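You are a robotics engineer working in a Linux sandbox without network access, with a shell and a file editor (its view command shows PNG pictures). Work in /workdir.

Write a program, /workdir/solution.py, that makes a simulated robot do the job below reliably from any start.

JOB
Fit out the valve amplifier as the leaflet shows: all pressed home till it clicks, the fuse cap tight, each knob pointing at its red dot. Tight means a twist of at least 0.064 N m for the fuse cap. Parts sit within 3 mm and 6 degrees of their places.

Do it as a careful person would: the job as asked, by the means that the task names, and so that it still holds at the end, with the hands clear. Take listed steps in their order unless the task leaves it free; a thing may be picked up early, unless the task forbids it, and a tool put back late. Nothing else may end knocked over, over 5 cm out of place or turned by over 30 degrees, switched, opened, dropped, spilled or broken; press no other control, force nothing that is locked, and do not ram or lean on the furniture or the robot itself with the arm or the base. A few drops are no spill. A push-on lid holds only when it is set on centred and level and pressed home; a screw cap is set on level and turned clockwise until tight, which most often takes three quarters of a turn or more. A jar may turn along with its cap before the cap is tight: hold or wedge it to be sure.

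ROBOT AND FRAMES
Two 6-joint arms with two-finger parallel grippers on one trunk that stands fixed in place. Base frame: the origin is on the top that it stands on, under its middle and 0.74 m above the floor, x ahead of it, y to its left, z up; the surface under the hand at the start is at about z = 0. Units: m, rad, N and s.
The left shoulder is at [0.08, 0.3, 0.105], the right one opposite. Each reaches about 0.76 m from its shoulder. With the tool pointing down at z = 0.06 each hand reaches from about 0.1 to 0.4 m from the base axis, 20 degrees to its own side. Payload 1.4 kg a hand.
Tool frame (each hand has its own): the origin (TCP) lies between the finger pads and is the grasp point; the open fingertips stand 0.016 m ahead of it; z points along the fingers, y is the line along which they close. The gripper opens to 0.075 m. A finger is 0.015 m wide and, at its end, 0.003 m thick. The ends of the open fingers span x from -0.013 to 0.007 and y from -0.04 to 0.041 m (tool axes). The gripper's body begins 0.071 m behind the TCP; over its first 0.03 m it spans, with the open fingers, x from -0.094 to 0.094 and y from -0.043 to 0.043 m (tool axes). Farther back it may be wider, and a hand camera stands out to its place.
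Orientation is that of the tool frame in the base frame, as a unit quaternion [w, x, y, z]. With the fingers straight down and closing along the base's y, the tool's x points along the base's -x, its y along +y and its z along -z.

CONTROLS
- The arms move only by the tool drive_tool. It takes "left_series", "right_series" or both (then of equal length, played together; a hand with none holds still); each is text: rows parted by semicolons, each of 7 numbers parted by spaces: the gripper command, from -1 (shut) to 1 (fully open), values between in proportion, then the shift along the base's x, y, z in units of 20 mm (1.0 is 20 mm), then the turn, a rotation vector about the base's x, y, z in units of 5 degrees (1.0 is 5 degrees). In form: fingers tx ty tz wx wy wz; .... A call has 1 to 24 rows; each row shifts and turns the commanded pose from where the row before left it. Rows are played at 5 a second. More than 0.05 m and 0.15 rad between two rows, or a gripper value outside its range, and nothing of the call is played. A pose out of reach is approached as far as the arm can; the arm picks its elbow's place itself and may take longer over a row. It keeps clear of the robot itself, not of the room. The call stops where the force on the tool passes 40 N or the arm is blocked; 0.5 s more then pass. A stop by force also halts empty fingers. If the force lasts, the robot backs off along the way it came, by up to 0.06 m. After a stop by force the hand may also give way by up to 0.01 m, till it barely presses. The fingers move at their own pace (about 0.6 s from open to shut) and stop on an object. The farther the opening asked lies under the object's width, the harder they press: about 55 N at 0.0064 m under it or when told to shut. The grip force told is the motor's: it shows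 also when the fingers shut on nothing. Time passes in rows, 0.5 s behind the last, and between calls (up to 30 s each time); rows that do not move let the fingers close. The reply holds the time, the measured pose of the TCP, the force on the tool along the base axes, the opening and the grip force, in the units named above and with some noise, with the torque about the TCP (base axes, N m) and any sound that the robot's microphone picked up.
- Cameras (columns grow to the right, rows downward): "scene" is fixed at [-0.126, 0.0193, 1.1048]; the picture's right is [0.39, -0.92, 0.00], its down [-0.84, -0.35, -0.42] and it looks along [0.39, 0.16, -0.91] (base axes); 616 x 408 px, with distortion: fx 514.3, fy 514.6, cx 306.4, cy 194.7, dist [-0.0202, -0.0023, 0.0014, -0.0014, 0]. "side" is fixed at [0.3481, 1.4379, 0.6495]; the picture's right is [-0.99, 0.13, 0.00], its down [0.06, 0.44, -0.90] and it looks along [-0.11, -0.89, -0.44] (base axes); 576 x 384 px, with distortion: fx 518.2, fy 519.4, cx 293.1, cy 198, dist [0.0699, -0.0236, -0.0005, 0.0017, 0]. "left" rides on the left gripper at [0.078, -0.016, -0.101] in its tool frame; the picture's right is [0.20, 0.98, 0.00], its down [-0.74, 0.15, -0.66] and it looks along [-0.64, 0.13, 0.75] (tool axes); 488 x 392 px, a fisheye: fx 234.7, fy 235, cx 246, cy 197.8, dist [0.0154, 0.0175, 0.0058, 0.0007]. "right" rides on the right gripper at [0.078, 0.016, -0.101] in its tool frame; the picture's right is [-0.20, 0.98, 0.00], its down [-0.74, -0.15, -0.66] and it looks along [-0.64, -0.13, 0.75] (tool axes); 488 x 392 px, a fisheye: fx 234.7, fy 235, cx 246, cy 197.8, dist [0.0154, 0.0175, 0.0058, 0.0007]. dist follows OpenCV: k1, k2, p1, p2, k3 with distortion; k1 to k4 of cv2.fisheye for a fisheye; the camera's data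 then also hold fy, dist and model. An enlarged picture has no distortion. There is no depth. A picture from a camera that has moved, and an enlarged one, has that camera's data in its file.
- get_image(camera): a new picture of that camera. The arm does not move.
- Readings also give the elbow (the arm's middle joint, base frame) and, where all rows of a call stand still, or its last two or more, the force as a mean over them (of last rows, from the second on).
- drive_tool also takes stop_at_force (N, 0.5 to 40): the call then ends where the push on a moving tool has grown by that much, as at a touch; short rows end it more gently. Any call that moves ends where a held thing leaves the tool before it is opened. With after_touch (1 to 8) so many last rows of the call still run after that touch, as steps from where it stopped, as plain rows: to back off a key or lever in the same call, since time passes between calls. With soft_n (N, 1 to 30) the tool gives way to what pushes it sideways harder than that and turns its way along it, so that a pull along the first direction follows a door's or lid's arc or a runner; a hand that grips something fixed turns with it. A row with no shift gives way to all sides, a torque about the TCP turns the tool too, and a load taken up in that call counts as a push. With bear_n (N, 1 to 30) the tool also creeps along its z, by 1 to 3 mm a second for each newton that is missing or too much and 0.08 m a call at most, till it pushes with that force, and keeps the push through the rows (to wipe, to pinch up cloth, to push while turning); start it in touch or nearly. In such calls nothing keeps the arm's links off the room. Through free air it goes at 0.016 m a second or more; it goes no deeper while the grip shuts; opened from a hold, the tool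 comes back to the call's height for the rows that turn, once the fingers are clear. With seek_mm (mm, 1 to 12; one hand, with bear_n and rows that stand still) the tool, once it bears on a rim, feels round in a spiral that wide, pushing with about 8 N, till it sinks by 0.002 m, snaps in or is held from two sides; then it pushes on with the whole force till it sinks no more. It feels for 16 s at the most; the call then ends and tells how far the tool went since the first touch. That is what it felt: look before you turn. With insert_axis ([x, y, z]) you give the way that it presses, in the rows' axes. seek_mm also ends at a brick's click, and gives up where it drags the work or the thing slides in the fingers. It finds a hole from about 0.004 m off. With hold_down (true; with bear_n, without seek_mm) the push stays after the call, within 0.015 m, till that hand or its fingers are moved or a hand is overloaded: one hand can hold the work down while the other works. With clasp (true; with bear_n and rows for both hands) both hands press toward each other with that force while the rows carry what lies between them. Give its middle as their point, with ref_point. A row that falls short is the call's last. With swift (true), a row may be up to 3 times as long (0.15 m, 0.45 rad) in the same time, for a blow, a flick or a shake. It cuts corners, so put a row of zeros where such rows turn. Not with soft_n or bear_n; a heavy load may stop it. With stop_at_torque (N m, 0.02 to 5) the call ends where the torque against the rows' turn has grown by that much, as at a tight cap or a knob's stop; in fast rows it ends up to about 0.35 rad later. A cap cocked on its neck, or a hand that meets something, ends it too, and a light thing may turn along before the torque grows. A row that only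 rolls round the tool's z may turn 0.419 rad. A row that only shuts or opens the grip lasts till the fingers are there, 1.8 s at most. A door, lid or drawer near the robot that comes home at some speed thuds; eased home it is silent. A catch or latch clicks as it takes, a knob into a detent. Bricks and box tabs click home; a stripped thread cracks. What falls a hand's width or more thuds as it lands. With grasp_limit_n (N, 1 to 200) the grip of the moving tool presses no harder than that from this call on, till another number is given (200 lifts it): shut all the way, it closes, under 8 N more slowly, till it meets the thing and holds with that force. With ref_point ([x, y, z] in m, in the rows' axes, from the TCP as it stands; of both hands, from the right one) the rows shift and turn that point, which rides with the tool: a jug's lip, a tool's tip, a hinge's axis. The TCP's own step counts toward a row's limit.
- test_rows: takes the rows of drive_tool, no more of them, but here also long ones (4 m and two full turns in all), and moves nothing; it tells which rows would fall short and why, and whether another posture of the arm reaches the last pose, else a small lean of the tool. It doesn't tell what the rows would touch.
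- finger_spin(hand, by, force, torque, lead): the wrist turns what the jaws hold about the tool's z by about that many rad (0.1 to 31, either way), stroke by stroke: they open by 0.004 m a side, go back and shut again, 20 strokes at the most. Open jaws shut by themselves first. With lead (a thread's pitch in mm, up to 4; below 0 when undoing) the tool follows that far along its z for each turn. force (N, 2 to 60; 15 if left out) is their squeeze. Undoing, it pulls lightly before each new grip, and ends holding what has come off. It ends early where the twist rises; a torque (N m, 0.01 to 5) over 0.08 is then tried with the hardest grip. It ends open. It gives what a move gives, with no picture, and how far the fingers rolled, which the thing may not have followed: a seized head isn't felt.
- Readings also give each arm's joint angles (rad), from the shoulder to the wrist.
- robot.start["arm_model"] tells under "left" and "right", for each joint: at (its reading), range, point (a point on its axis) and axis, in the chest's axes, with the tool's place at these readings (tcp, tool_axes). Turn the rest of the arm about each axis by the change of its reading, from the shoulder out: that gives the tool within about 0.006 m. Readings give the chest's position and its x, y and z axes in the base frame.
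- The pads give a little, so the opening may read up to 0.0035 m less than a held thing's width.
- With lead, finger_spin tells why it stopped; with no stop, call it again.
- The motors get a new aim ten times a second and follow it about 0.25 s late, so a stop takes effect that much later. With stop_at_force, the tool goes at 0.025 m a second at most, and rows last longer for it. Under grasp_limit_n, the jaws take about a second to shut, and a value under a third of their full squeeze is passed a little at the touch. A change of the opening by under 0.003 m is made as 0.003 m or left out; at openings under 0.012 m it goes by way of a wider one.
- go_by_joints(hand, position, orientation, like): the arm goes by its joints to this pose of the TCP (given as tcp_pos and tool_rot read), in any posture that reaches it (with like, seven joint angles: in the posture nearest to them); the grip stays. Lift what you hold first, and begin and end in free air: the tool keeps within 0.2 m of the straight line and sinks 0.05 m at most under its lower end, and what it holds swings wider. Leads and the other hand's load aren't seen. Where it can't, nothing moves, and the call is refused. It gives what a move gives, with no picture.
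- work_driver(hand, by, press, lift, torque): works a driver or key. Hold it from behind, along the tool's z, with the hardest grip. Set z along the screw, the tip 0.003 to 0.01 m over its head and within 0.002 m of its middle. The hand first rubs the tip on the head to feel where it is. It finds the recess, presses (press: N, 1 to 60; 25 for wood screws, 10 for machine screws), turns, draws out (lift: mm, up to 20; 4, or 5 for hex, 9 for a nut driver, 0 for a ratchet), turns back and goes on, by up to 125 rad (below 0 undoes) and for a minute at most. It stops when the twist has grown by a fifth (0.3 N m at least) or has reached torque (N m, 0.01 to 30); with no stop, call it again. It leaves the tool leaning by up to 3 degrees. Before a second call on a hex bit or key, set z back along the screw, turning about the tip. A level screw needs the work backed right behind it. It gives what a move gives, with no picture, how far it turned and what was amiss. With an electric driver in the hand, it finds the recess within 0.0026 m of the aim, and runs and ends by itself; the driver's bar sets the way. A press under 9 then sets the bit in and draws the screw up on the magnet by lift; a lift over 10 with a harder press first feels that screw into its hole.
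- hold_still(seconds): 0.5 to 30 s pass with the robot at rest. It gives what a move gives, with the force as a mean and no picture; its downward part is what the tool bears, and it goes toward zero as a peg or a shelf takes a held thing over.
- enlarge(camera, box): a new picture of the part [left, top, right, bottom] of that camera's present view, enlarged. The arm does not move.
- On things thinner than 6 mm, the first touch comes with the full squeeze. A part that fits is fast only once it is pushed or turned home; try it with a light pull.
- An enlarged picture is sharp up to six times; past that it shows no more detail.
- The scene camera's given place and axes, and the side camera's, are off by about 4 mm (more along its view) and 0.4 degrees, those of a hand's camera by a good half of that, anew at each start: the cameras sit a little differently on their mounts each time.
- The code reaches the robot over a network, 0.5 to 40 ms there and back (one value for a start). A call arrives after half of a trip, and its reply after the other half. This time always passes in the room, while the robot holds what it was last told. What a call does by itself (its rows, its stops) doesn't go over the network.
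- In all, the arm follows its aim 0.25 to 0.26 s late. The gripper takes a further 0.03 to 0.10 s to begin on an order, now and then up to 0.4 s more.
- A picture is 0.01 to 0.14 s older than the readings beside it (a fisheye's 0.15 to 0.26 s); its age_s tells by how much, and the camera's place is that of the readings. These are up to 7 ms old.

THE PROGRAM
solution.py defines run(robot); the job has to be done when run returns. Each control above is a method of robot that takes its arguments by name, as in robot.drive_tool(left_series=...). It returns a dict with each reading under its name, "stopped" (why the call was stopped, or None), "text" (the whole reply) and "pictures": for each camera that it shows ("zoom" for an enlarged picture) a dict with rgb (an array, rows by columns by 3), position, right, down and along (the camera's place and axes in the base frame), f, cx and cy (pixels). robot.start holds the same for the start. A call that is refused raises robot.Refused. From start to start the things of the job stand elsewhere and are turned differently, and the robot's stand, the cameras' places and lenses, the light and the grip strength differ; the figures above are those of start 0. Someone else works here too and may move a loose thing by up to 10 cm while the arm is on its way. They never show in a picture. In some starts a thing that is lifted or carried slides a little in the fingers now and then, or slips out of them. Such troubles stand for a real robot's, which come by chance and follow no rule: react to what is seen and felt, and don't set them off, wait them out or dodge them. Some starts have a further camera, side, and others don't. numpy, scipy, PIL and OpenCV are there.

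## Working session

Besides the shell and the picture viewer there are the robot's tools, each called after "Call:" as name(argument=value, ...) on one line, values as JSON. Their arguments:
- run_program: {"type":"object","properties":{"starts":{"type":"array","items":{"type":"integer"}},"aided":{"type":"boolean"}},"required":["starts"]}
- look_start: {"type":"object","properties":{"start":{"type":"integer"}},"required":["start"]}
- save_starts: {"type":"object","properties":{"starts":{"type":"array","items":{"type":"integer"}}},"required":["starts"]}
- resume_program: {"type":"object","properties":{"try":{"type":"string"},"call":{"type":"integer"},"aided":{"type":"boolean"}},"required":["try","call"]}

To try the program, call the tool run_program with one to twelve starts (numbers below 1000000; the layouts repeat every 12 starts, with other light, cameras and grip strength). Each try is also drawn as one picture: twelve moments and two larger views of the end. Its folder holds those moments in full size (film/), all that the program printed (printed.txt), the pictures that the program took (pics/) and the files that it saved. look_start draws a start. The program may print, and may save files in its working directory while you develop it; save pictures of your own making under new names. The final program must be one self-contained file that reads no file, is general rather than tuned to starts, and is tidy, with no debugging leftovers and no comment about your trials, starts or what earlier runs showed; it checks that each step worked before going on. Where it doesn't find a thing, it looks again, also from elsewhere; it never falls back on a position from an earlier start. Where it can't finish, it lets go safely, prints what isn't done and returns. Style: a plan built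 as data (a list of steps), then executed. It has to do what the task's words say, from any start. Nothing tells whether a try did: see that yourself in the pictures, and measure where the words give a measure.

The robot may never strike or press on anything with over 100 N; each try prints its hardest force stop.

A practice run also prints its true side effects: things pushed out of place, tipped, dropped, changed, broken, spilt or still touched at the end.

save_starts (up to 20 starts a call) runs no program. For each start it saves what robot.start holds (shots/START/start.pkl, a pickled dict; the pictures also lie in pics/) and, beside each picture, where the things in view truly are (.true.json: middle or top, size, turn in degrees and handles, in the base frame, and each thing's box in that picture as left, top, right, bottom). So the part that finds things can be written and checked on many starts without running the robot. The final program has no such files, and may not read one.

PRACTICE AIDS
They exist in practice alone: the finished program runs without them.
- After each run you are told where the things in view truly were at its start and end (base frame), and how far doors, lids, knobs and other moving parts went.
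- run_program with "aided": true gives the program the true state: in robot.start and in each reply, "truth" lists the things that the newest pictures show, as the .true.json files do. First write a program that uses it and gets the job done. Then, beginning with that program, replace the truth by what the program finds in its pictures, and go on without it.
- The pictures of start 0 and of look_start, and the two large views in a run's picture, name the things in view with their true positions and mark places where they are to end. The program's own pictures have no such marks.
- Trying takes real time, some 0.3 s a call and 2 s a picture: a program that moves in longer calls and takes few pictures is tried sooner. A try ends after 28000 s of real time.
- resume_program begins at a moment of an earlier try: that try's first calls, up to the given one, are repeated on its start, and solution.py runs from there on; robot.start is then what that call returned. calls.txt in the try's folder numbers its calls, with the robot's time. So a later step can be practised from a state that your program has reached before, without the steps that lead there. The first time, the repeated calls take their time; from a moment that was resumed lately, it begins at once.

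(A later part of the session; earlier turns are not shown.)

```bash
cd /workdir; tac runs/031_start126/printed.txt | grep -v "fit#" | grep -v "vantage\|push" | head -42 | tac | cut -c1-190; echo; tac runs/031_start130/printed.txt | grep -v "fit#" | grep -v "vantage\|push" | head -70 | tac | cut -c1-190
```

```text
carry_out(outer preamp valve) @910 t 1352 cpu 443
    choose() -> [left preamp valve cost 2.3 lean 10 play 14 on chassis]
 take([left preamp valve cost 2.3 lean 10 play 14 on chassis]) @913 t 1357 cpu 443
   see_loose(left, preamp valve) -> [308.4 513.9  41.6] tilt 0 TRUE off [1.6 1.1 0.4] tilt 0 tips [310.7 515.4 142.8]
    choose() -> [left preamp valve cost 2.5 lean 10 play 14 on chassis]
   see_loose(left, preamp valve) -> [308.5 513.9  41.6] tilt 0 TRUE off [1.5 1.1 0.4] tilt 0 tips [311.8 516.2  84.8]
   see_loose(left, preamp valve) -> [308.4 514.   41.6] tilt 0 TRUE off [1.6 1.  0.4] tilt 0 tips [311.4 514.5  75.3]
   see_loose(left, preamp valve) -> [308.4 514.   41.6] tilt 0 TRUE off [1.6 1.  0.4] tilt 0 tips [311.5 513.9  32.1]
 fit(preamp valve, outer preamp valve) @943 t 1380 cpu 445
    choose() -> [left preamp valve cost 1.2 lean 10 play 14 on chassis]
   !945 drive_tool ['heard: thud']
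DROP at [244. 452. 206.] row 7 of 16
outer preamp valve: the held thing left the tool (harness)
 back_off() @946 t 1384 cpu 445
    lose(preamp valve) @948 t 1387 cpu 445
 hunt(preamp valve) @950 t 1389 cpu 445
    examine(preamp valve, [0.26 0.44 0.12]) -> score 0.10 at [254. 431. 119.] axis [ 0.98  0.18 -0.05]
    examine(preamp valve, [0.32 0.53 0.03]) -> score 0.03 at [344. 559.  24.] axis [-0.09 -0.87 -0.49]
    examine(preamp valve, [0.34 0.54 0.01]) -> score 0.06 at [296. 592.  37.] axis [ 0.59 -0.8  -0.06]
    examine(preamp valve, [0.25 0.43 0.12]) -> score 0.11 at [234. 397. 161.] axis [ 0.42  0.64 -0.65]
    examine(preamp valve, [0.25 0.45 0.06]) -> score 0.11 at [270. 473.  10.] axis [ 1.   -0.01  0.  ]
    examine(preamp valve, [0.27 0.47 0.01]) -> score 0.20 at [269. 473.   9.] axis [ 1.   -0.01 -0.01]
    examine(preamp valve, [0.26 0.48 0.03]) -> score 0.24 at [269. 473.  11.] axis [ 1.   -0.02  0.01]
 hunt(preamp valve) -> [290.8 472.6  11.5] tilt 89 TRUE off [ 2.2  1.4 -1.5] tilt 90
    choose() -> 
    choose() -> 
 sweep(preamp valve) @1048 t 1706 cpu 678
outer preamp valve: the preamp valve can't be reached
 back_off() @1048 t 1706 cpu 681
    choose() -> 
    choose() -> 
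 sweep(preamp valve) @1052 t 1742 cpu 705
outer preamp valve: the preamp valve can't be reached
 back_off() @1052 t 1742 cpu 707
    choose() -> 
    choose() -> 
 sweep(preamp valve) @1055 t 1771 cpu 731
outer preamp valve: the preamp valve can't be reached
 back_off() @1055 t 1771 cpu 734
Not done: outer preamp valve, inner shield, outer shield, fuse, fuse cap, tightening the fuse cap, pilot lens, left knob, middle knob, right knob
END calls 1059 t 1805.2 cpu 734
..............................................................................................................................................................................................

   see_loose(left, fuse) -> [419.7 203.8   4.1] tilt 89 TRUE off [-1.7 -2.8 -1.1] tilt 90 tips [416.  200.4  11.9]
   see_loose(left, fuse) -> [419.4 203.4   4.3] tilt 89 TRUE off [-1.4 -2.4 -1.3] tilt 90 tips [415.6 198.8   7.2]
 put_down(fuse) @1833 t 2801 cpu 1013
    choose() -> 
fuse: the fuse can't be set down as it is held
 back_off() @1833 t 2801 cpu 1016
 put_down(fuse) @1836 t 2810 cpu 1016
    choose() -> 
fuse: the fuse can't be set down as it is held
 back_off() @1836 t 2810 cpu 1018
 put_down(fuse) @1839 t 2818 cpu 1018
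    choose() -> 
fuse: the fuse can't be set down as it is held
 back_off() @1839 t 2818 cpu 1021
 put_down(fuse) @1841 t 2823 cpu 1021
    choose() -> 
fuse: the fuse can't be set down as it is held
 back_off() @1841 t 2823 cpu 1024
 put_down(fuse) @1843 t 2828 cpu 1024
    choose() -> 
fuse: the fuse can't be set down as it is held
 back_off() @1843 t 2828 cpu 1026
 put_down(fuse) @1845 t 2833 cpu 1026
    choose() -> 
fuse: the fuse can't be set down as it is held
 back_off() @1845 t 2833 cpu 1029
 put_down(fuse) @1847 t 2838 cpu 1029
    choose() -> 
fuse: the fuse can't be set down as it is held
 back_off() @1847 t 2838 cpu 1032
 put_down(fuse) @1849 t 2843 cpu 1032
    choose() -> 
fuse: the fuse can't be set down as it is held
 back_off() @1849 t 2843 cpu 1034
 put_down(fuse) @1851 t 2848 cpu 1034
    choose() -> 
fuse: the fuse can't be set down as it is held
 back_off() @1851 t 2848 cpu 1037
 put_down(fuse) @1853 t 2853 cpu 1037
    choose() -> 
fuse: the fuse can't be set down as it is held
 back_off() @1853 t 2853 cpu 1040
 put_down(fuse) @1855 t 2858 cpu 1040
    choose() -> 
fuse: the fuse can't be set down as it is held
 back_off() @1855 t 2858 cpu 1043
 put_down(fuse) @1857 t 2863 cpu 1043
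    choose() -> 
fuse: the fuse can't be set down as it is held
 back_off() @1857 t 2863 cpu 1046
 put_down(fuse) @1859 t 2869 cpu 1046
    choose() -> 
fuse: the fuse can't be set down as it is held
 back_off() @1859 t 2869 cpu 1048
 put_down(fuse) @1861 t 2873 cpu 1048
    choose() -> 
fuse: the fuse can't be set down as it is held
 back_off() @1861 t 2873 cpu 1051
 put_down(fuse) @1863 t 2878 cpu 1051
    choose() -> 
the fuse can't be set down as it is held
 back_off() @1863 t 2878 cpu 1053
 put_down(fuse) @1865 t 2883 cpu 1053
    choose() -> 
the fuse can't be set down as it is held
 back_off() @1865 t 2883 cpu 1056
    lose(fuse) @1870 t 2896 cpu 1056
Not done: fuse, fuse cap, tightening the fuse cap, pilot lens, left knob, middle knob, right knob
END calls 1873 t 2906.4 cpu 1056
..............................................................................................................................................................................................
```

```bash
cd /workdir; ls; wc -l src/*.py; cat mk.sh; ls runs | tail -8
```

```text
__pycache__
dev
mk.sh
pics
runs
shots
solution.py
src
start0
   126 src/a_geometry.py
   148 src/b_shape.py
   246 src/c_vision.py
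   190 src/d_models.py
   133 src/e_kinematics.py
   175 src/f_arm.py
   209 src/g_bench.py
   318 src/h1_find.py
   403 src/h2_handle.py
   289 src/i_work.py
  2237 total
#!/bin/sh
cd /workdir; cat src/[a-y]*.py dev/hooks.py "$@" > solution.py; python -m py_compile solution.py
030_start123
030_start124
031_start125
031_start126
031_start127
031_start128
031_start129
031_start130
```

```bash
cd /workdir; cat src/a_geometry.py src/b_shape.py src/c_vision.py
```

```text
import itertools
import re
from collections import Counter, namedtuple

import cv2
import numpy as np
from scipy.spatial import ConvexHull
from scipy.spatial.transform import Rotation

MM = 0.001
DEG = np.pi / 180
UP = np.array([0.0, 0.0, 1.0])
YAWS = np.arange(24) * 15 * DEG


class Failure(Exception):
    """Something that did not work out."""


class Missing(Failure):
    """Something that was looked for all over in vain."""


# ---------------------------------------------------------------- geometry

def turn(axis, angle):
    """Rotation matrix (or a stack of them) about a coordinate axis."""
    c, s = np.cos(angle), np.sin(angle)
    i, j = (axis + 1) % 3, (axis + 2) % 3
    R = np.zeros(np.shape(angle) + (3, 3))
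    R[..., axis, axis] = 1
    R[..., i, i], R[..., j, j], R[..., j, i], R[..., i, j] = c, c, s, -s
    return R


def frame(R=np.eye(3), p=(0, 0, 0)):
    T = np.zeros(np.broadcast_shapes(np.shape(R)[:-2], np.shape(p)[:-1]) + (4, 4))
    T[..., :3, :3], T[..., :3, 3], T[..., 3, 3] = R, p, 1
    return T


def shift(x, y, z):
    return frame(p=(x, y, z))


def above(pose, height):
    return frame(p=np.multiply.outer(height, UP)) @ pose


def flat(x, y, yaw, z=0.0):
    return frame(turn(2, yaw), (x, y, z))


def inv(T):
    return frame(T[:3, :3].T, -T[:3, :3].T @ T[:3, 3])


def apply(T, points):
    return np.asarray(points) @ T[:3, :3].T + T[:3, 3]


def rotvec(R):
    return Rotation.from_matrix(R).as_rotvec()


def rotmat(v):
    return Rotation.from_rotvec(v).as_matrix()


def nudge(d):
    """The small motion (shift, rotation vector) as a frame."""
    return frame(rotmat(d[3:6]), d[:3])


def posed(place):
    """The frame at x, y and yaw, which may be followed by z and two small tilts."""
    x, y, yaw, z, *tilts = np.pad(place, (0, 6 - len(place)))
    return flat(x, y, yaw, z) @ nudge(np.r_[0, 0, 0, tilts, 0])


def twist(T):
    return np.r_[T[:3, 3], rotvec(T[:3, :3])]


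def yaw_of(T):
    return np.arctan2(T[1, 0], T[0, 0])


def tilt_of(T):
    return np.arccos(np.clip(T[2, 2], -1, 1))


def place_of(T):
    return np.r_[T[:2, 3], yaw_of(T)]


def wrap(angle):
    return (angle + np.pi) % (2 * np.pi) - np.pi


def norm(v):
    return np.linalg.norm(v, axis=-1)


def unit(v):
    return v / (norm(v)[..., None] + 1e-12)


def swing(a, b):
    """The least rotation that takes direction a to direction b."""
    axis = np.cross(a, b)
    return rotmat(unit(axis) * np.arctan2(norm(axis), a @ b))


def spread_of(millimetres, degrees):
    return np.diag(np.r_[np.array(millimetres) * MM, np.array(degrees) * DEG] ** 2)


def carry_spread(T):
    """Maps a small motion given in frame T to the same motion in T's parent."""
    R, A = T[:3, :3], np.zeros((6, 6))
    A[:3, :3] = A[3:, 3:] = R
    A[:3, 3:] = np.cross(T[:3, 3], R.T).T
    return A


# ---------------------------------------------------------------- shapes

# A crease shows where so many of its two faces are turned to the eye.
CONVEX, CONCAVE, SMOOTH = (False, True, True), (False, False, True), (False, True, False)


class Shape:
    """A rigid thing: the edges that it shows and the solids that hide others. Built in mm."""

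    def __init__(self):
        self.creases = np.zeros((0, 4, 3))
        self.shows = np.zeros((0, 3), bool)
        self.walls = np.zeros((0, 6))
        self.tubes = np.zeros((0, 6))
        self.hulls = []

    def crease(self, points, tangents, face_a, face_b, shows=CONVEX):
        new = np.stack(np.broadcast_arrays(points * MM, tangents, face_a, face_b), 1)
        self.creases = np.concatenate([self.creases, new])
        self.shows = np.r_[self.shows, np.tile(shows, (len(new), 1))]
        return self

    def ring(self, x, y, r, z, face_a=(0, 1), face_b=(0, 1), shows=CONVEX):
        """A level circle between two faces, whose normals are given as (outward, upward)."""
        count = 24 if r < 6.1 else 48
        a = (np.arange(count) + 0.5) * 2 * np.pi / count
        out = np.c_[np.cos(a), np.sin(a), 0 * a]
        return self.crease(out * r + (x, y, z), np.cross(UP, out), out * face_a[0] + UP * face_a[1],
                           out * face_b[0] + UP * face_b[1], shows)

    def line(self, a, b, face_a=UP, face_b=UP, step=4.0):
        a, b = np.array(a, float), np.array(b, float)
        count = max(2, round(norm(b - a) / step))
        along = (np.arange(count)[:, None] + 0.5) / count
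        return self.crease(a + (b - a) * along, unit(b - a), np.array(face_a), np.array(face_b))

    def lathe(self, x, y, profile, smooth=(), solid=True):
        """A turned body. The profile (r, z) runs up the outside, over the top and down any bore."""
        profile = np.array(profile, float)
        steps = unit(np.diff(profile, axis=0))
        faces = np.c_[steps[:, 1], -steps[:, 0]]
        for k, (r, z) in enumerate(profile):
            a, b = faces[max(k - 1, 0)], faces[min(k, len(faces) - 1)]
            bend = a[0] * b[1] - a[1] * b[0]
            if r > 0 and (k not in smooth or bend > 0):
                self.ring(x, y, r, z, a, b, SMOOTH if k in smooth else CONVEX if bend >= 0 else CONCAVE)
        bores = [(min(p[1], q[1]), p[0]) for p, q in zip(profile, profile[1:]) if q[1] < p[1]]
        bore = max([r for _, r in bores], default=-1)
        for p, q, face in zip(profile, profile[1:], faces):
            if q[1] > p[1]:
                count = max(1, round(norm(q - p) / 1.7))
                at = p + (q - p) * (np.arange(count)[:, None] + 0.5) / count
                new = np.c_[np.tile((x, y), (count, 1)) * MM, at * MM, np.tile(face, (count, 1))]
                self.walls = np.r_[self.walls, new]
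                slices = np.linspace(p, q, int(abs(q[0] - p[0]) / 1.3) + 2) if solid else []
                for a, b in zip(slices, slices[1:]):
                    self.tubes = np.r_[self.tubes, np.array([[x, y, a[1], b[1], bore, min(a[0], b[0])]]) * MM]
        return self

    def hull(self, corners):
        self.hulls.append(np.unique(ConvexHull(np.array(corners) * MM).equations.round(9), axis=0))
        return self

    def box(self, x0, x1, y0, y1, z0, z1):
        return self.hull(list(itertools.product((x0, x1), (y0, y1), (z0, z1))))

    def post(self, x, y, r, z0, z1):
        self.tubes = np.r_[self.tubes, np.array([[x, y, z0, z1, -1, r]]) * MM]
        return self

    def prism(self, outline, z0, z1, step=4.0, foot=True, solid=True):
        """An upright body over a convex outline that runs anticlockwise."""
        outline = np.array(outline, float)
        sides = np.cross(unit(np.c_[np.roll(outline, -1, 0) - outline, np.zeros(len(outline))]), UP)
        for k, (a, b) in enumerate(zip(outline, np.roll(outline, -1, 0))):
            self.line((*a, z1), (*b, z1), UP, sides[k], step=step)
            if foot:
                self.line((*a, z0), (*b, z0), sides[k], sides[k], step=step)
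                self.line((*a, z0), (*a, z1), sides[k - 1], sides[k], step=step)
        return self.hull([(*p, z) for p in outline for z in (z0, z1)]) if solid else self

    def add(self, other, pose):
        """Takes in another shape that stands upright at pose."""
        creases = other.creases @ pose[:3, :3].T
        creases[:, 0] += pose[:3, 3]
        walls, tubes = other.walls.copy(), other.tubes.copy()
        for rows, levels in ((walls, slice(3, 4)), (tubes, slice(2, 4))):
            rows[:, :2] = rows[:, :2] @ pose[:2, :2].T + pose[:2, 3]
            rows[:, levels] += pose[2, 3]
        self.creases, self.shows = np.concatenate([self.creases, creases]), np.r_[self.shows, other.shows]
        self.walls, self.tubes = np.r_[self.walls, walls], np.r_[self.tubes, tubes]
        self.hulls += [planes @ inv(pose) for planes in other.hulls]
        return self

    def gaps(self, points):
        """About how far each point lies outside each of the solids."""
        x, y, z0, z1, _, r = self.tubes.T[:, :, None]
        beside = np.hypot(points[:, 0] - x, points[:, 1] - y) - r
        beyond = np.maximum(z0 - points[:, 2], points[:, 2] - z1)
        gaps = [(planes[:, :3] @ points.T + planes[:, 3:]).max(0) for planes in self.hulls]
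        return np.array([*gaps, *np.maximum(beside, beyond)])

    def edges(self, eye):
        """Edge points and tangents as seen from eye, and which of them face it."""
        points, tangents, face_a, face_b = self.creases.transpose(1, 0, 2)
        ray = unit(eye - points)
        facing = sum((ray * face).sum(1) > 0.03 for face in (face_a, face_b))
        found = [(points, tangents, self.shows[np.arange(len(points)), facing])]
        x, y, r, z, out, up = self.walls.T
        cosine = (r - up * (eye[2] - z) / out) / np.hypot(eye[0] - x, eye[1] - y)
        for side in (-1, 1):
            angle = np.arctan2(eye[1] - y, eye[0] - x) + side * np.arccos(np.clip(cosine, -1, 1))
            c, s = np.cos(angle), np.sin(angle)
            points = np.c_[x + r * c, y + r * s, z]
            found.append((points, unit(np.cross(np.c_[out * c, out * s, up], points - eye)), abs(cosine) < 0.97))
        return [np.concatenate(column) for column in zip(*found)]

    def hides(self, points, eye, margin=-0.15 * MM):
        """Which points this shape, grown by margin, hides from eye."""
        ray = eye - points
        hidden = np.zeros(len(points), bool)
        if len(self.tubes):
            x, y, z0, z1, inner, outer = self.tubes.T[:, :, None]
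            rise = np.where(abs(ray[:, 2]) < 1e-9, 1e-9, ray[:, 2])
            ta, tb = (z0 - margin - points[:, 2]) / rise, (z1 + margin - points[:, 2]) / rise
            first, last = np.maximum(np.minimum(ta, tb), 0), np.minimum(np.maximum(ta, tb), 1)
            dx, dy = points[:, 0] - x, points[:, 1] - y
            nearest = -(dx * ray[:, 0] + dy * ray[:, 1]) / (ray[:, 0] ** 2 + ray[:, 1] ** 2 + 1e-12)
            near, start, end = (np.hypot(dx + t * ray[:, 0], dy + t * ray[:, 1])
                                for t in (np.clip(nearest, first, last), first, last))
            hidden |= ((last > first) & (near < outer + margin) & (np.maximum(start, end) > inner - margin)).any(0)
        for planes in self.hulls:
            gap = points @ planes[:, :3].T + planes[:, 3] - margin
            rate = ray @ planes[:, :3].T
            t = -gap / np.where(abs(rate) < 1e-12, 1e-12, rate)
            enter = np.where(rate <= -1e-12, t, 0).max(1).clip(0)
            hidden |= np.where(rate > -1e-12, t, 1).min(1).clip(None, 1) > enter
        return hidden


def rectangle(x0, x1, y0, y1):
    return [(x0, y0), (x1, y0), (x1, y1), (x0, y1)]


def polygon(x, y, r, corners, start):
    return [(x + r * np.cos(a), y + r * np.sin(a)) for a in start + np.arange(corners) * 2 * np.pi / corners]


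# ---------------------------------------------------------------- pictures and edge fitting

class Picture:
    """A picture with its lens. Points are given in the camera's own frame."""

    def __init__(self, data):
        self.data, self.rgb, self.maps, self.faintest = data, data["rgb"], {}, 0.07
        self.height, self.width = self.rgb.shape[:2]
        self.fisheye = data.get("model") == "fisheye"
        axes = Rotation.from_matrix(np.c_[data["right"], data["down"], data["along"]]).as_matrix()
        self.pose = frame(axes, data["position"])
        red, green, blue = cv2.split(np.log(cv2.GaussianBlur(self.rgb.astype(np.float32), (0, 0), 0.6) + 25))
        chroma = [cv2.GaussianBlur(c, (0, 0), 0.7) for c in (2.0 * (red - green), 1.2 * (green - blue))]
        self.tones = cv2.merge([0.3 * red + 0.5 * green + 0.2 * blue] + chroma)

    def project(self, points):
        x, y, z = np.moveaxis(np.asarray(points), -1, 0)
        lens = self.data
        if self.fisheye:
            r = np.hypot(x, y) + 1e-12
            angle = np.arctan2(r, z)
            scale = angle * np.polyval([*lens["dist"][::-1], 1], angle ** 2) / r
            x, y = x * scale, y * scale
        else:
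            x, y = x / np.maximum(z, 1e-4), y / np.maximum(z, 1e-4)
            if "dist" in lens:
                k1, k2, p1, p2, k3 = lens["dist"]
                r = np.minimum(x * x + y * y, 1.5)
                gain = np.polyval([k3, k2, k1, 1], r)
                x, y = (x * gain + 2 * p1 * x * y + p2 * (r + 2 * x * x),
                        y * gain + 2 * p2 * x * y + p1 * (r + 2 * y * y))
        return np.stack([lens["cx"] + lens["f"] * x, lens["cy"] + lens.get("fy", lens["f"]) * y], -1) + PIXEL_ORIGIN

    def ray(self, pixel):
        ray = np.array([0.0, 0.0, 1.0])
        for _ in range(5):
            ray[:2] += (pixel - self.project(ray)) / self.data["f"]
        return unit(ray)

    def inside(self, pixels, border=3):
        u, v = np.moveaxis(pixels, -1, 0)
        good = (u > border) & (u < self.width - 1 - border) & (v > border) & (v < self.height - 1 - border)
        if self.fisheye:
            good &= np.hypot(u - self.data["cx"], v - self.data["cy"]) < 0.515 * self.width - border
        return good

    def sample(self, pixels, image=None):
        pixels = pixels.astype(np.float32)
        return cv2.remap(self.tones if image is None else image, pixels[..., 0], pixels[..., 1],
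                         cv2.INTER_LINEAR, borderMode=cv2.BORDER_REPLICATE)

    def contrast(self, pixels, normals, offsets):
        """How much the picture changes across each edge, at each offset along its normal."""
        tangents = normals[:, ::-1] * (1, -1)
        at = pixels[:, None] + normals[:, None] * offsets[:, None]
        across = sum(self.sample(at + (0.75 * normals + k * tangents)[:, None])
                     - self.sample(at + (k * tangents - 0.75 * normals)[:, None]) for k in (-1.3, 0, 1.3))
        return norm(across) / 3 * self.inside(at)


class Camera:
    def __init__(self, robot, name):
        self.robot, self.name = robot, name

    def wide(self):
        return Picture(self.robot.get_image(camera=self.name)["pictures"][self.name])

    def close_up(self, wide, points, widest=200):
        """An enlarged picture of the part of the view that holds these points (camera's frame)."""
        pixels = wide.project(points)
        low, high = pixels.min(0), pixels.max(0)
        half = np.clip((high - low).max() / 2 + 8, 40, widest / 2)
        middle = np.clip((low + high) / 2, half + 1, np.array([wide.width, wide.height]) - half - 1)
        box = [int(v) for v in (*middle - half, *middle + half)]
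        return Picture(self.robot.enlarge(camera=self.name, box=box)["pictures"]["zoom"])


PIXEL_ORIGIN = -0.5
Edges = namedtuple("Edges", "picture index points pixels normals slope share")
Fit = namedtuple("Fit", "pose spread share count")


def visible_edges(picture, shape, pose, covers=()):
    """The shape's edges in a picture, with how far each moves (px) as the shape moves in its own frame."""
    eye = inv(pose)[:3, 3]
    points, tangents, facing = shape.edges(eye)
    placed = apply(pose, points)
    shown = np.flatnonzero(facing)
    shown = shown[~shape.hides(points[shown], eye)]
    index = shown[picture.inside(picture.project(placed[shown])) & (placed[shown, 2] > 0.01)]
    for cover, cover_pose, margin in covers:
        back = inv(cover_pose)
        index = index[~cover.hides(apply(back, placed[index]), back[:3, 3], margin)]
    points, placed = points[index], placed[index]
    pixels = picture.project(placed)
    moves = np.stack([picture.project(placed + 1e-5 * axis) - pixels for axis in pose[:3, :3].T], 1) / 1e-5
    normals = unit(np.einsum("nk,nkj->nj", tangents[index], moves))[:, ::-1] * (1, -1)
    slope = np.einsum("nkj,nj->nk", moves, normals)
    return Edges(picture, index, points, pixels, normals, np.c_[slope, np.cross(points, slope)],
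                 len(index) / max(len(shown), 1))


def edge_peaks(edges, reach, keep=4):
    """The strongest few changes along each edge's normal: their offsets and their clearness (0 to 1)."""
    offsets = np.arange(-reach - 1, reach + 1.01, 0.5)
    g = edges.picture.contrast(edges.pixels, edges.normals, offsets)
    left, mid, right = g[:, :-2], g[:, 1:-1], g[:, 2:]
    strength = np.where((mid > left) & (mid >= right) & (left > 0) & (right > 0), mid, 0)
    where = offsets[1:-1] + 0.25 * (right - left) / np.maximum(2 * mid - left - right, 1e-9)
    best = np.argsort(-strength, 1)[:, :keep]
    strength = np.take_along_axis(strength, best, 1)
    return np.take_along_axis(where, best, 1), strength ** 2 / (strength ** 2 + edges.picture.faintest ** 2)


def settle(pictures, shape, pose, prior, spread, covers, widths):
    """Pulls a pose onto the nearest edges, narrowing the search through the widths (px of a plain picture)."""
    trust = np.linalg.inv(spread)
    share, count, known = 0.0, 0, trust
    for width in widths:
        parts = []
        for picture in pictures:
            edges = visible_edges(picture, shape, pose, covers)
            if len(edges.index):
                zoom = 1.0 if "dist" in picture.data else np.sqrt(max(picture.data["f"] / 235, 1))
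                where, clear = edge_peaks(edges, np.ceil(2.5 * width * zoom + 1))
                parts.append((edges.slope / zoom, where / zoom, clear))
        if not parts:
            break
        slope, where, clear = (np.concatenate(column) for column in zip(*parts))
        off, step = twist(inv(prior) @ pose), np.zeros(6)
        for _ in range(4):
            miss = where - (slope @ step)[:, None]
            likely = clear * np.exp(-0.5 * (miss / width) ** 2)
            weight = likely / (likely.sum(1, keepdims=True) + 0.25) / (2.0 * width) ** 2
            known = trust + slope.T @ (slope * weight.sum(1)[:, None])
            step = np.linalg.solve(known, slope.T @ (weight * where).sum(1) - trust @ off)
        pose = pose @ nudge(step)
        share, count = likely.max(1).mean(), len(slope)
    return Fit(pose, np.linalg.inv(known), share, count)


def match(maps, edges, pose, steps, most=350):
    """How well the edges of a shape at pose meet the picture's, after each small step of the shape."""
    way = np.round(np.arctan2(edges.normals[:, 1], edges.normals[:, 0]) / np.pi * 8).astype(int) % 8
    pick = np.sort(np.unique((edges.pixels / 1.5).astype(int) @ (8, 1 << 16) + way, return_index=True)[1])
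    pick = pick[np.linspace(0, len(pick) - 1, min(len(pick), most)).astype(int)]
    points, pixels, picture = edges.points[pick], edges.pixels[pick], edges.picture
    moved = points + 1e-4 * np.concatenate([np.eye(3)[:, None] + 0 * points, np.cross(np.eye(3)[:, None], points)])
    moves = ((picture.project(apply(pose, moved)) - pixels) / 1e-4).astype(np.float32)
    steps, pixels = steps.astype(np.float32), pixels.astype(np.float32)
    u = pixels[:, 0] + steps @ moves[..., 0]
    v = (pixels[:, 1] + steps @ moves[..., 1]).clip(0, picture.height - 1) + np.float32(way[pick] * picture.height)
    return cv2.remap(maps, u, v, cv2.INTER_NEAREST).mean(1)


def rough_poses(picture, shape, prior, spread, covers):
    """Searches the poses that the spread allows and gives the few whose edges match best."""
    edges = visible_edges(picture, shape, prior, covers)
    if len(edges.index) < 12:
        return [prior]
    root = np.linalg.cholesky(spread)
    _, size, ways = np.linalg.svd(edges.slope @ root / np.sqrt(len(edges.index)), full_matrices=False)
    grain = 1.3
    while np.prod(2 * np.floor(2.6 * size / grain) + 1) > 24000:
        grain *= 1.1
    if size[0] < 0.8:
        return [prior]
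    grid = np.array(list(itertools.product(*[np.arange(-n, n + 1) * grain / max(s, 1e-9)
                                             for s, n in zip(size, np.floor(2.6 * size / grain))])))
    grid = grid[norm(grid) < 3.2]
    steps = grid @ ways @ root.T
    score = match(direction_maps(picture, grain), edges, prior, steps) * (1 - 0.015 * (grid ** 2).sum(1))
    found = []
    for _ in range(4):
        best = np.argmax(score)
        found.append(prior @ nudge(steps[best]))
        score[norm((grid - grid[best]) * size) < 2.2 * grain] = -1
    return found


def direction_maps(picture, grain):
    """For eight directions, where the picture has an edge across that direction and not along it."""
    if grain in picture.maps:
        return picture.maps[grain]
    gx, gy = (cv2.Sobel(picture.tones, cv2.CV_32F, i, 1 - i, scale=0.19) for i in (1, 0))
    xx, xy, yy = (gx * gx).sum(2), (gx * gy).sum(2), (gy * gy).sum(2)
    valid = picture.inside(np.dstack(np.meshgrid(np.arange(picture.width), np.arange(picture.height))))
    maps = []
    for a in np.arange(8) * np.pi / 8:
        aligned = ((xx - yy) * np.cos(2 * a) + 2 * xy * np.sin(2 * a)) / (xx + yy + picture.faintest ** 2)
        m = (valid * np.maximum(aligned, 0) ** 2).astype(np.float32)
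        maps.append(cv2.GaussianBlur(m, (0, 0), 0.6 * grain) - 0.7 * cv2.GaussianBlur(m, (0, 0), 3 * grain + 2))
    return picture.maps.setdefault(grain, np.concatenate(maps))


def fit_shape(pictures, shape, prior, spread, covers=(), start=None):
    """The pose of a shape in the camera's frame. The spread is the prior's, in the shape's own frame."""
    starts = rough_poses(pictures[0], shape, prior, spread, covers) if start is None else [start]
    tries = [settle(pictures[:1], shape, start, prior, spread, covers, (2.5, 1.6, 1.0, 0.8)) for start in starts]
    most = max(t.count for t in tries) + 1
    best = max(tries, key=lambda t: t.share * np.sqrt(t.count / most))
    return settle(pictures, shape, best.pose, prior, spread, covers, (1.0, 0.7, 0.5, 0.5))



def scan(picture, eye, shape, rest, area, yaws, grain):
    """Tries a resting shape all over an area (two corners) of the table. Gives rows of (score, x, y, yaw)."""
    maps, back, own = direction_maps(picture, grain), inv(eye), carry_spread(inv(rest))
    radius = norm(apply(rest, shape.creases[:, 0])[:, :2]).max()
    tile, found = 0.14 * norm(eye[:3, 3] - (*np.clip(eye[:2, 3], *area), rest[2, 3])), []
    for x, y in itertools.product(*[np.arange(low, high, tile) + tile / 2 for low, high in zip(*area)]):
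        middle = apply(back, (x, y, rest[2, 3]))
        if middle[2] < 0.05 or not picture.inside(picture.project(middle), -radius * picture.data["f"] / middle[2] / 2):
            continue
        pace = grain * norm(middle) / picture.data["f"]
        across = np.linspace(-tile / 2, tile / 2, int(tile / pace) + 2)
        count = int(2 * np.pi / len(yaws) * radius / pace) + 1 if len(yaws) > 1 else 1
        turns = ((np.arange(count) + 0.5) / count - 0.5) * 2 * np.pi / len(yaws)
        grid = np.stack(np.meshgrid(across, across, turns), -1).reshape(-1, 3)
        for yaw in yaws:
            pose = back @ flat(x, y, yaw) @ rest
            edges = visible_edges(picture, shape, pose)
            if len(edges.index) > 20:
                steps = np.c_[grid[:, :2] @ turn(2, yaw)[:2, :2], np.zeros((len(grid), 3)), grid[:, 2]] @ own.T
                score = match(maps, edges, pose, steps, 140) * np.sqrt(edges.share)
                found.append((score.max(), *(grid[np.argmax(score)] + (x, y, yaw))))
    return found


def likeness(picture, shape, pose, covers=()):
    """How clearly a picture shows the shape at this pose: near 0 for bare or cluttered ground."""
    edges = visible_edges(picture, shape, pose, covers)
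    if len(edges.index) < 12:
        return 0.0
    grain = 1.0 if "dist" in picture.data else np.sqrt(max(picture.data["f"] / 235, 1))
    return match(direction_maps(picture, grain), edges, pose, np.zeros((1, 6)), 600)[0] * np.sqrt(edges.share)


def pointer_turn(picture, pose):
    """By how much a knob's dark pointer line is turned from where its pose has it."""
    angles = np.arange(-180, 180) * DEG
    lines = np.array([[(x, y, 17.8) for y in np.linspace(3, 9, 13)] for x in (-2.3, -0.5, 0.5, 2.3)]) * MM
    points = apply(pose, np.einsum("aij,lpj->alpi", turn(2, angles), lines))
    tone = picture.sample(picture.project(points).reshape(len(angles), -1, 2))[..., 0].reshape(len(angles), 4, -1)
    return angles[np.argmax(np.minimum(tone[:, 0] - tone[:, 1], tone[:, 3] - tone[:, 2]).mean(1))]
```

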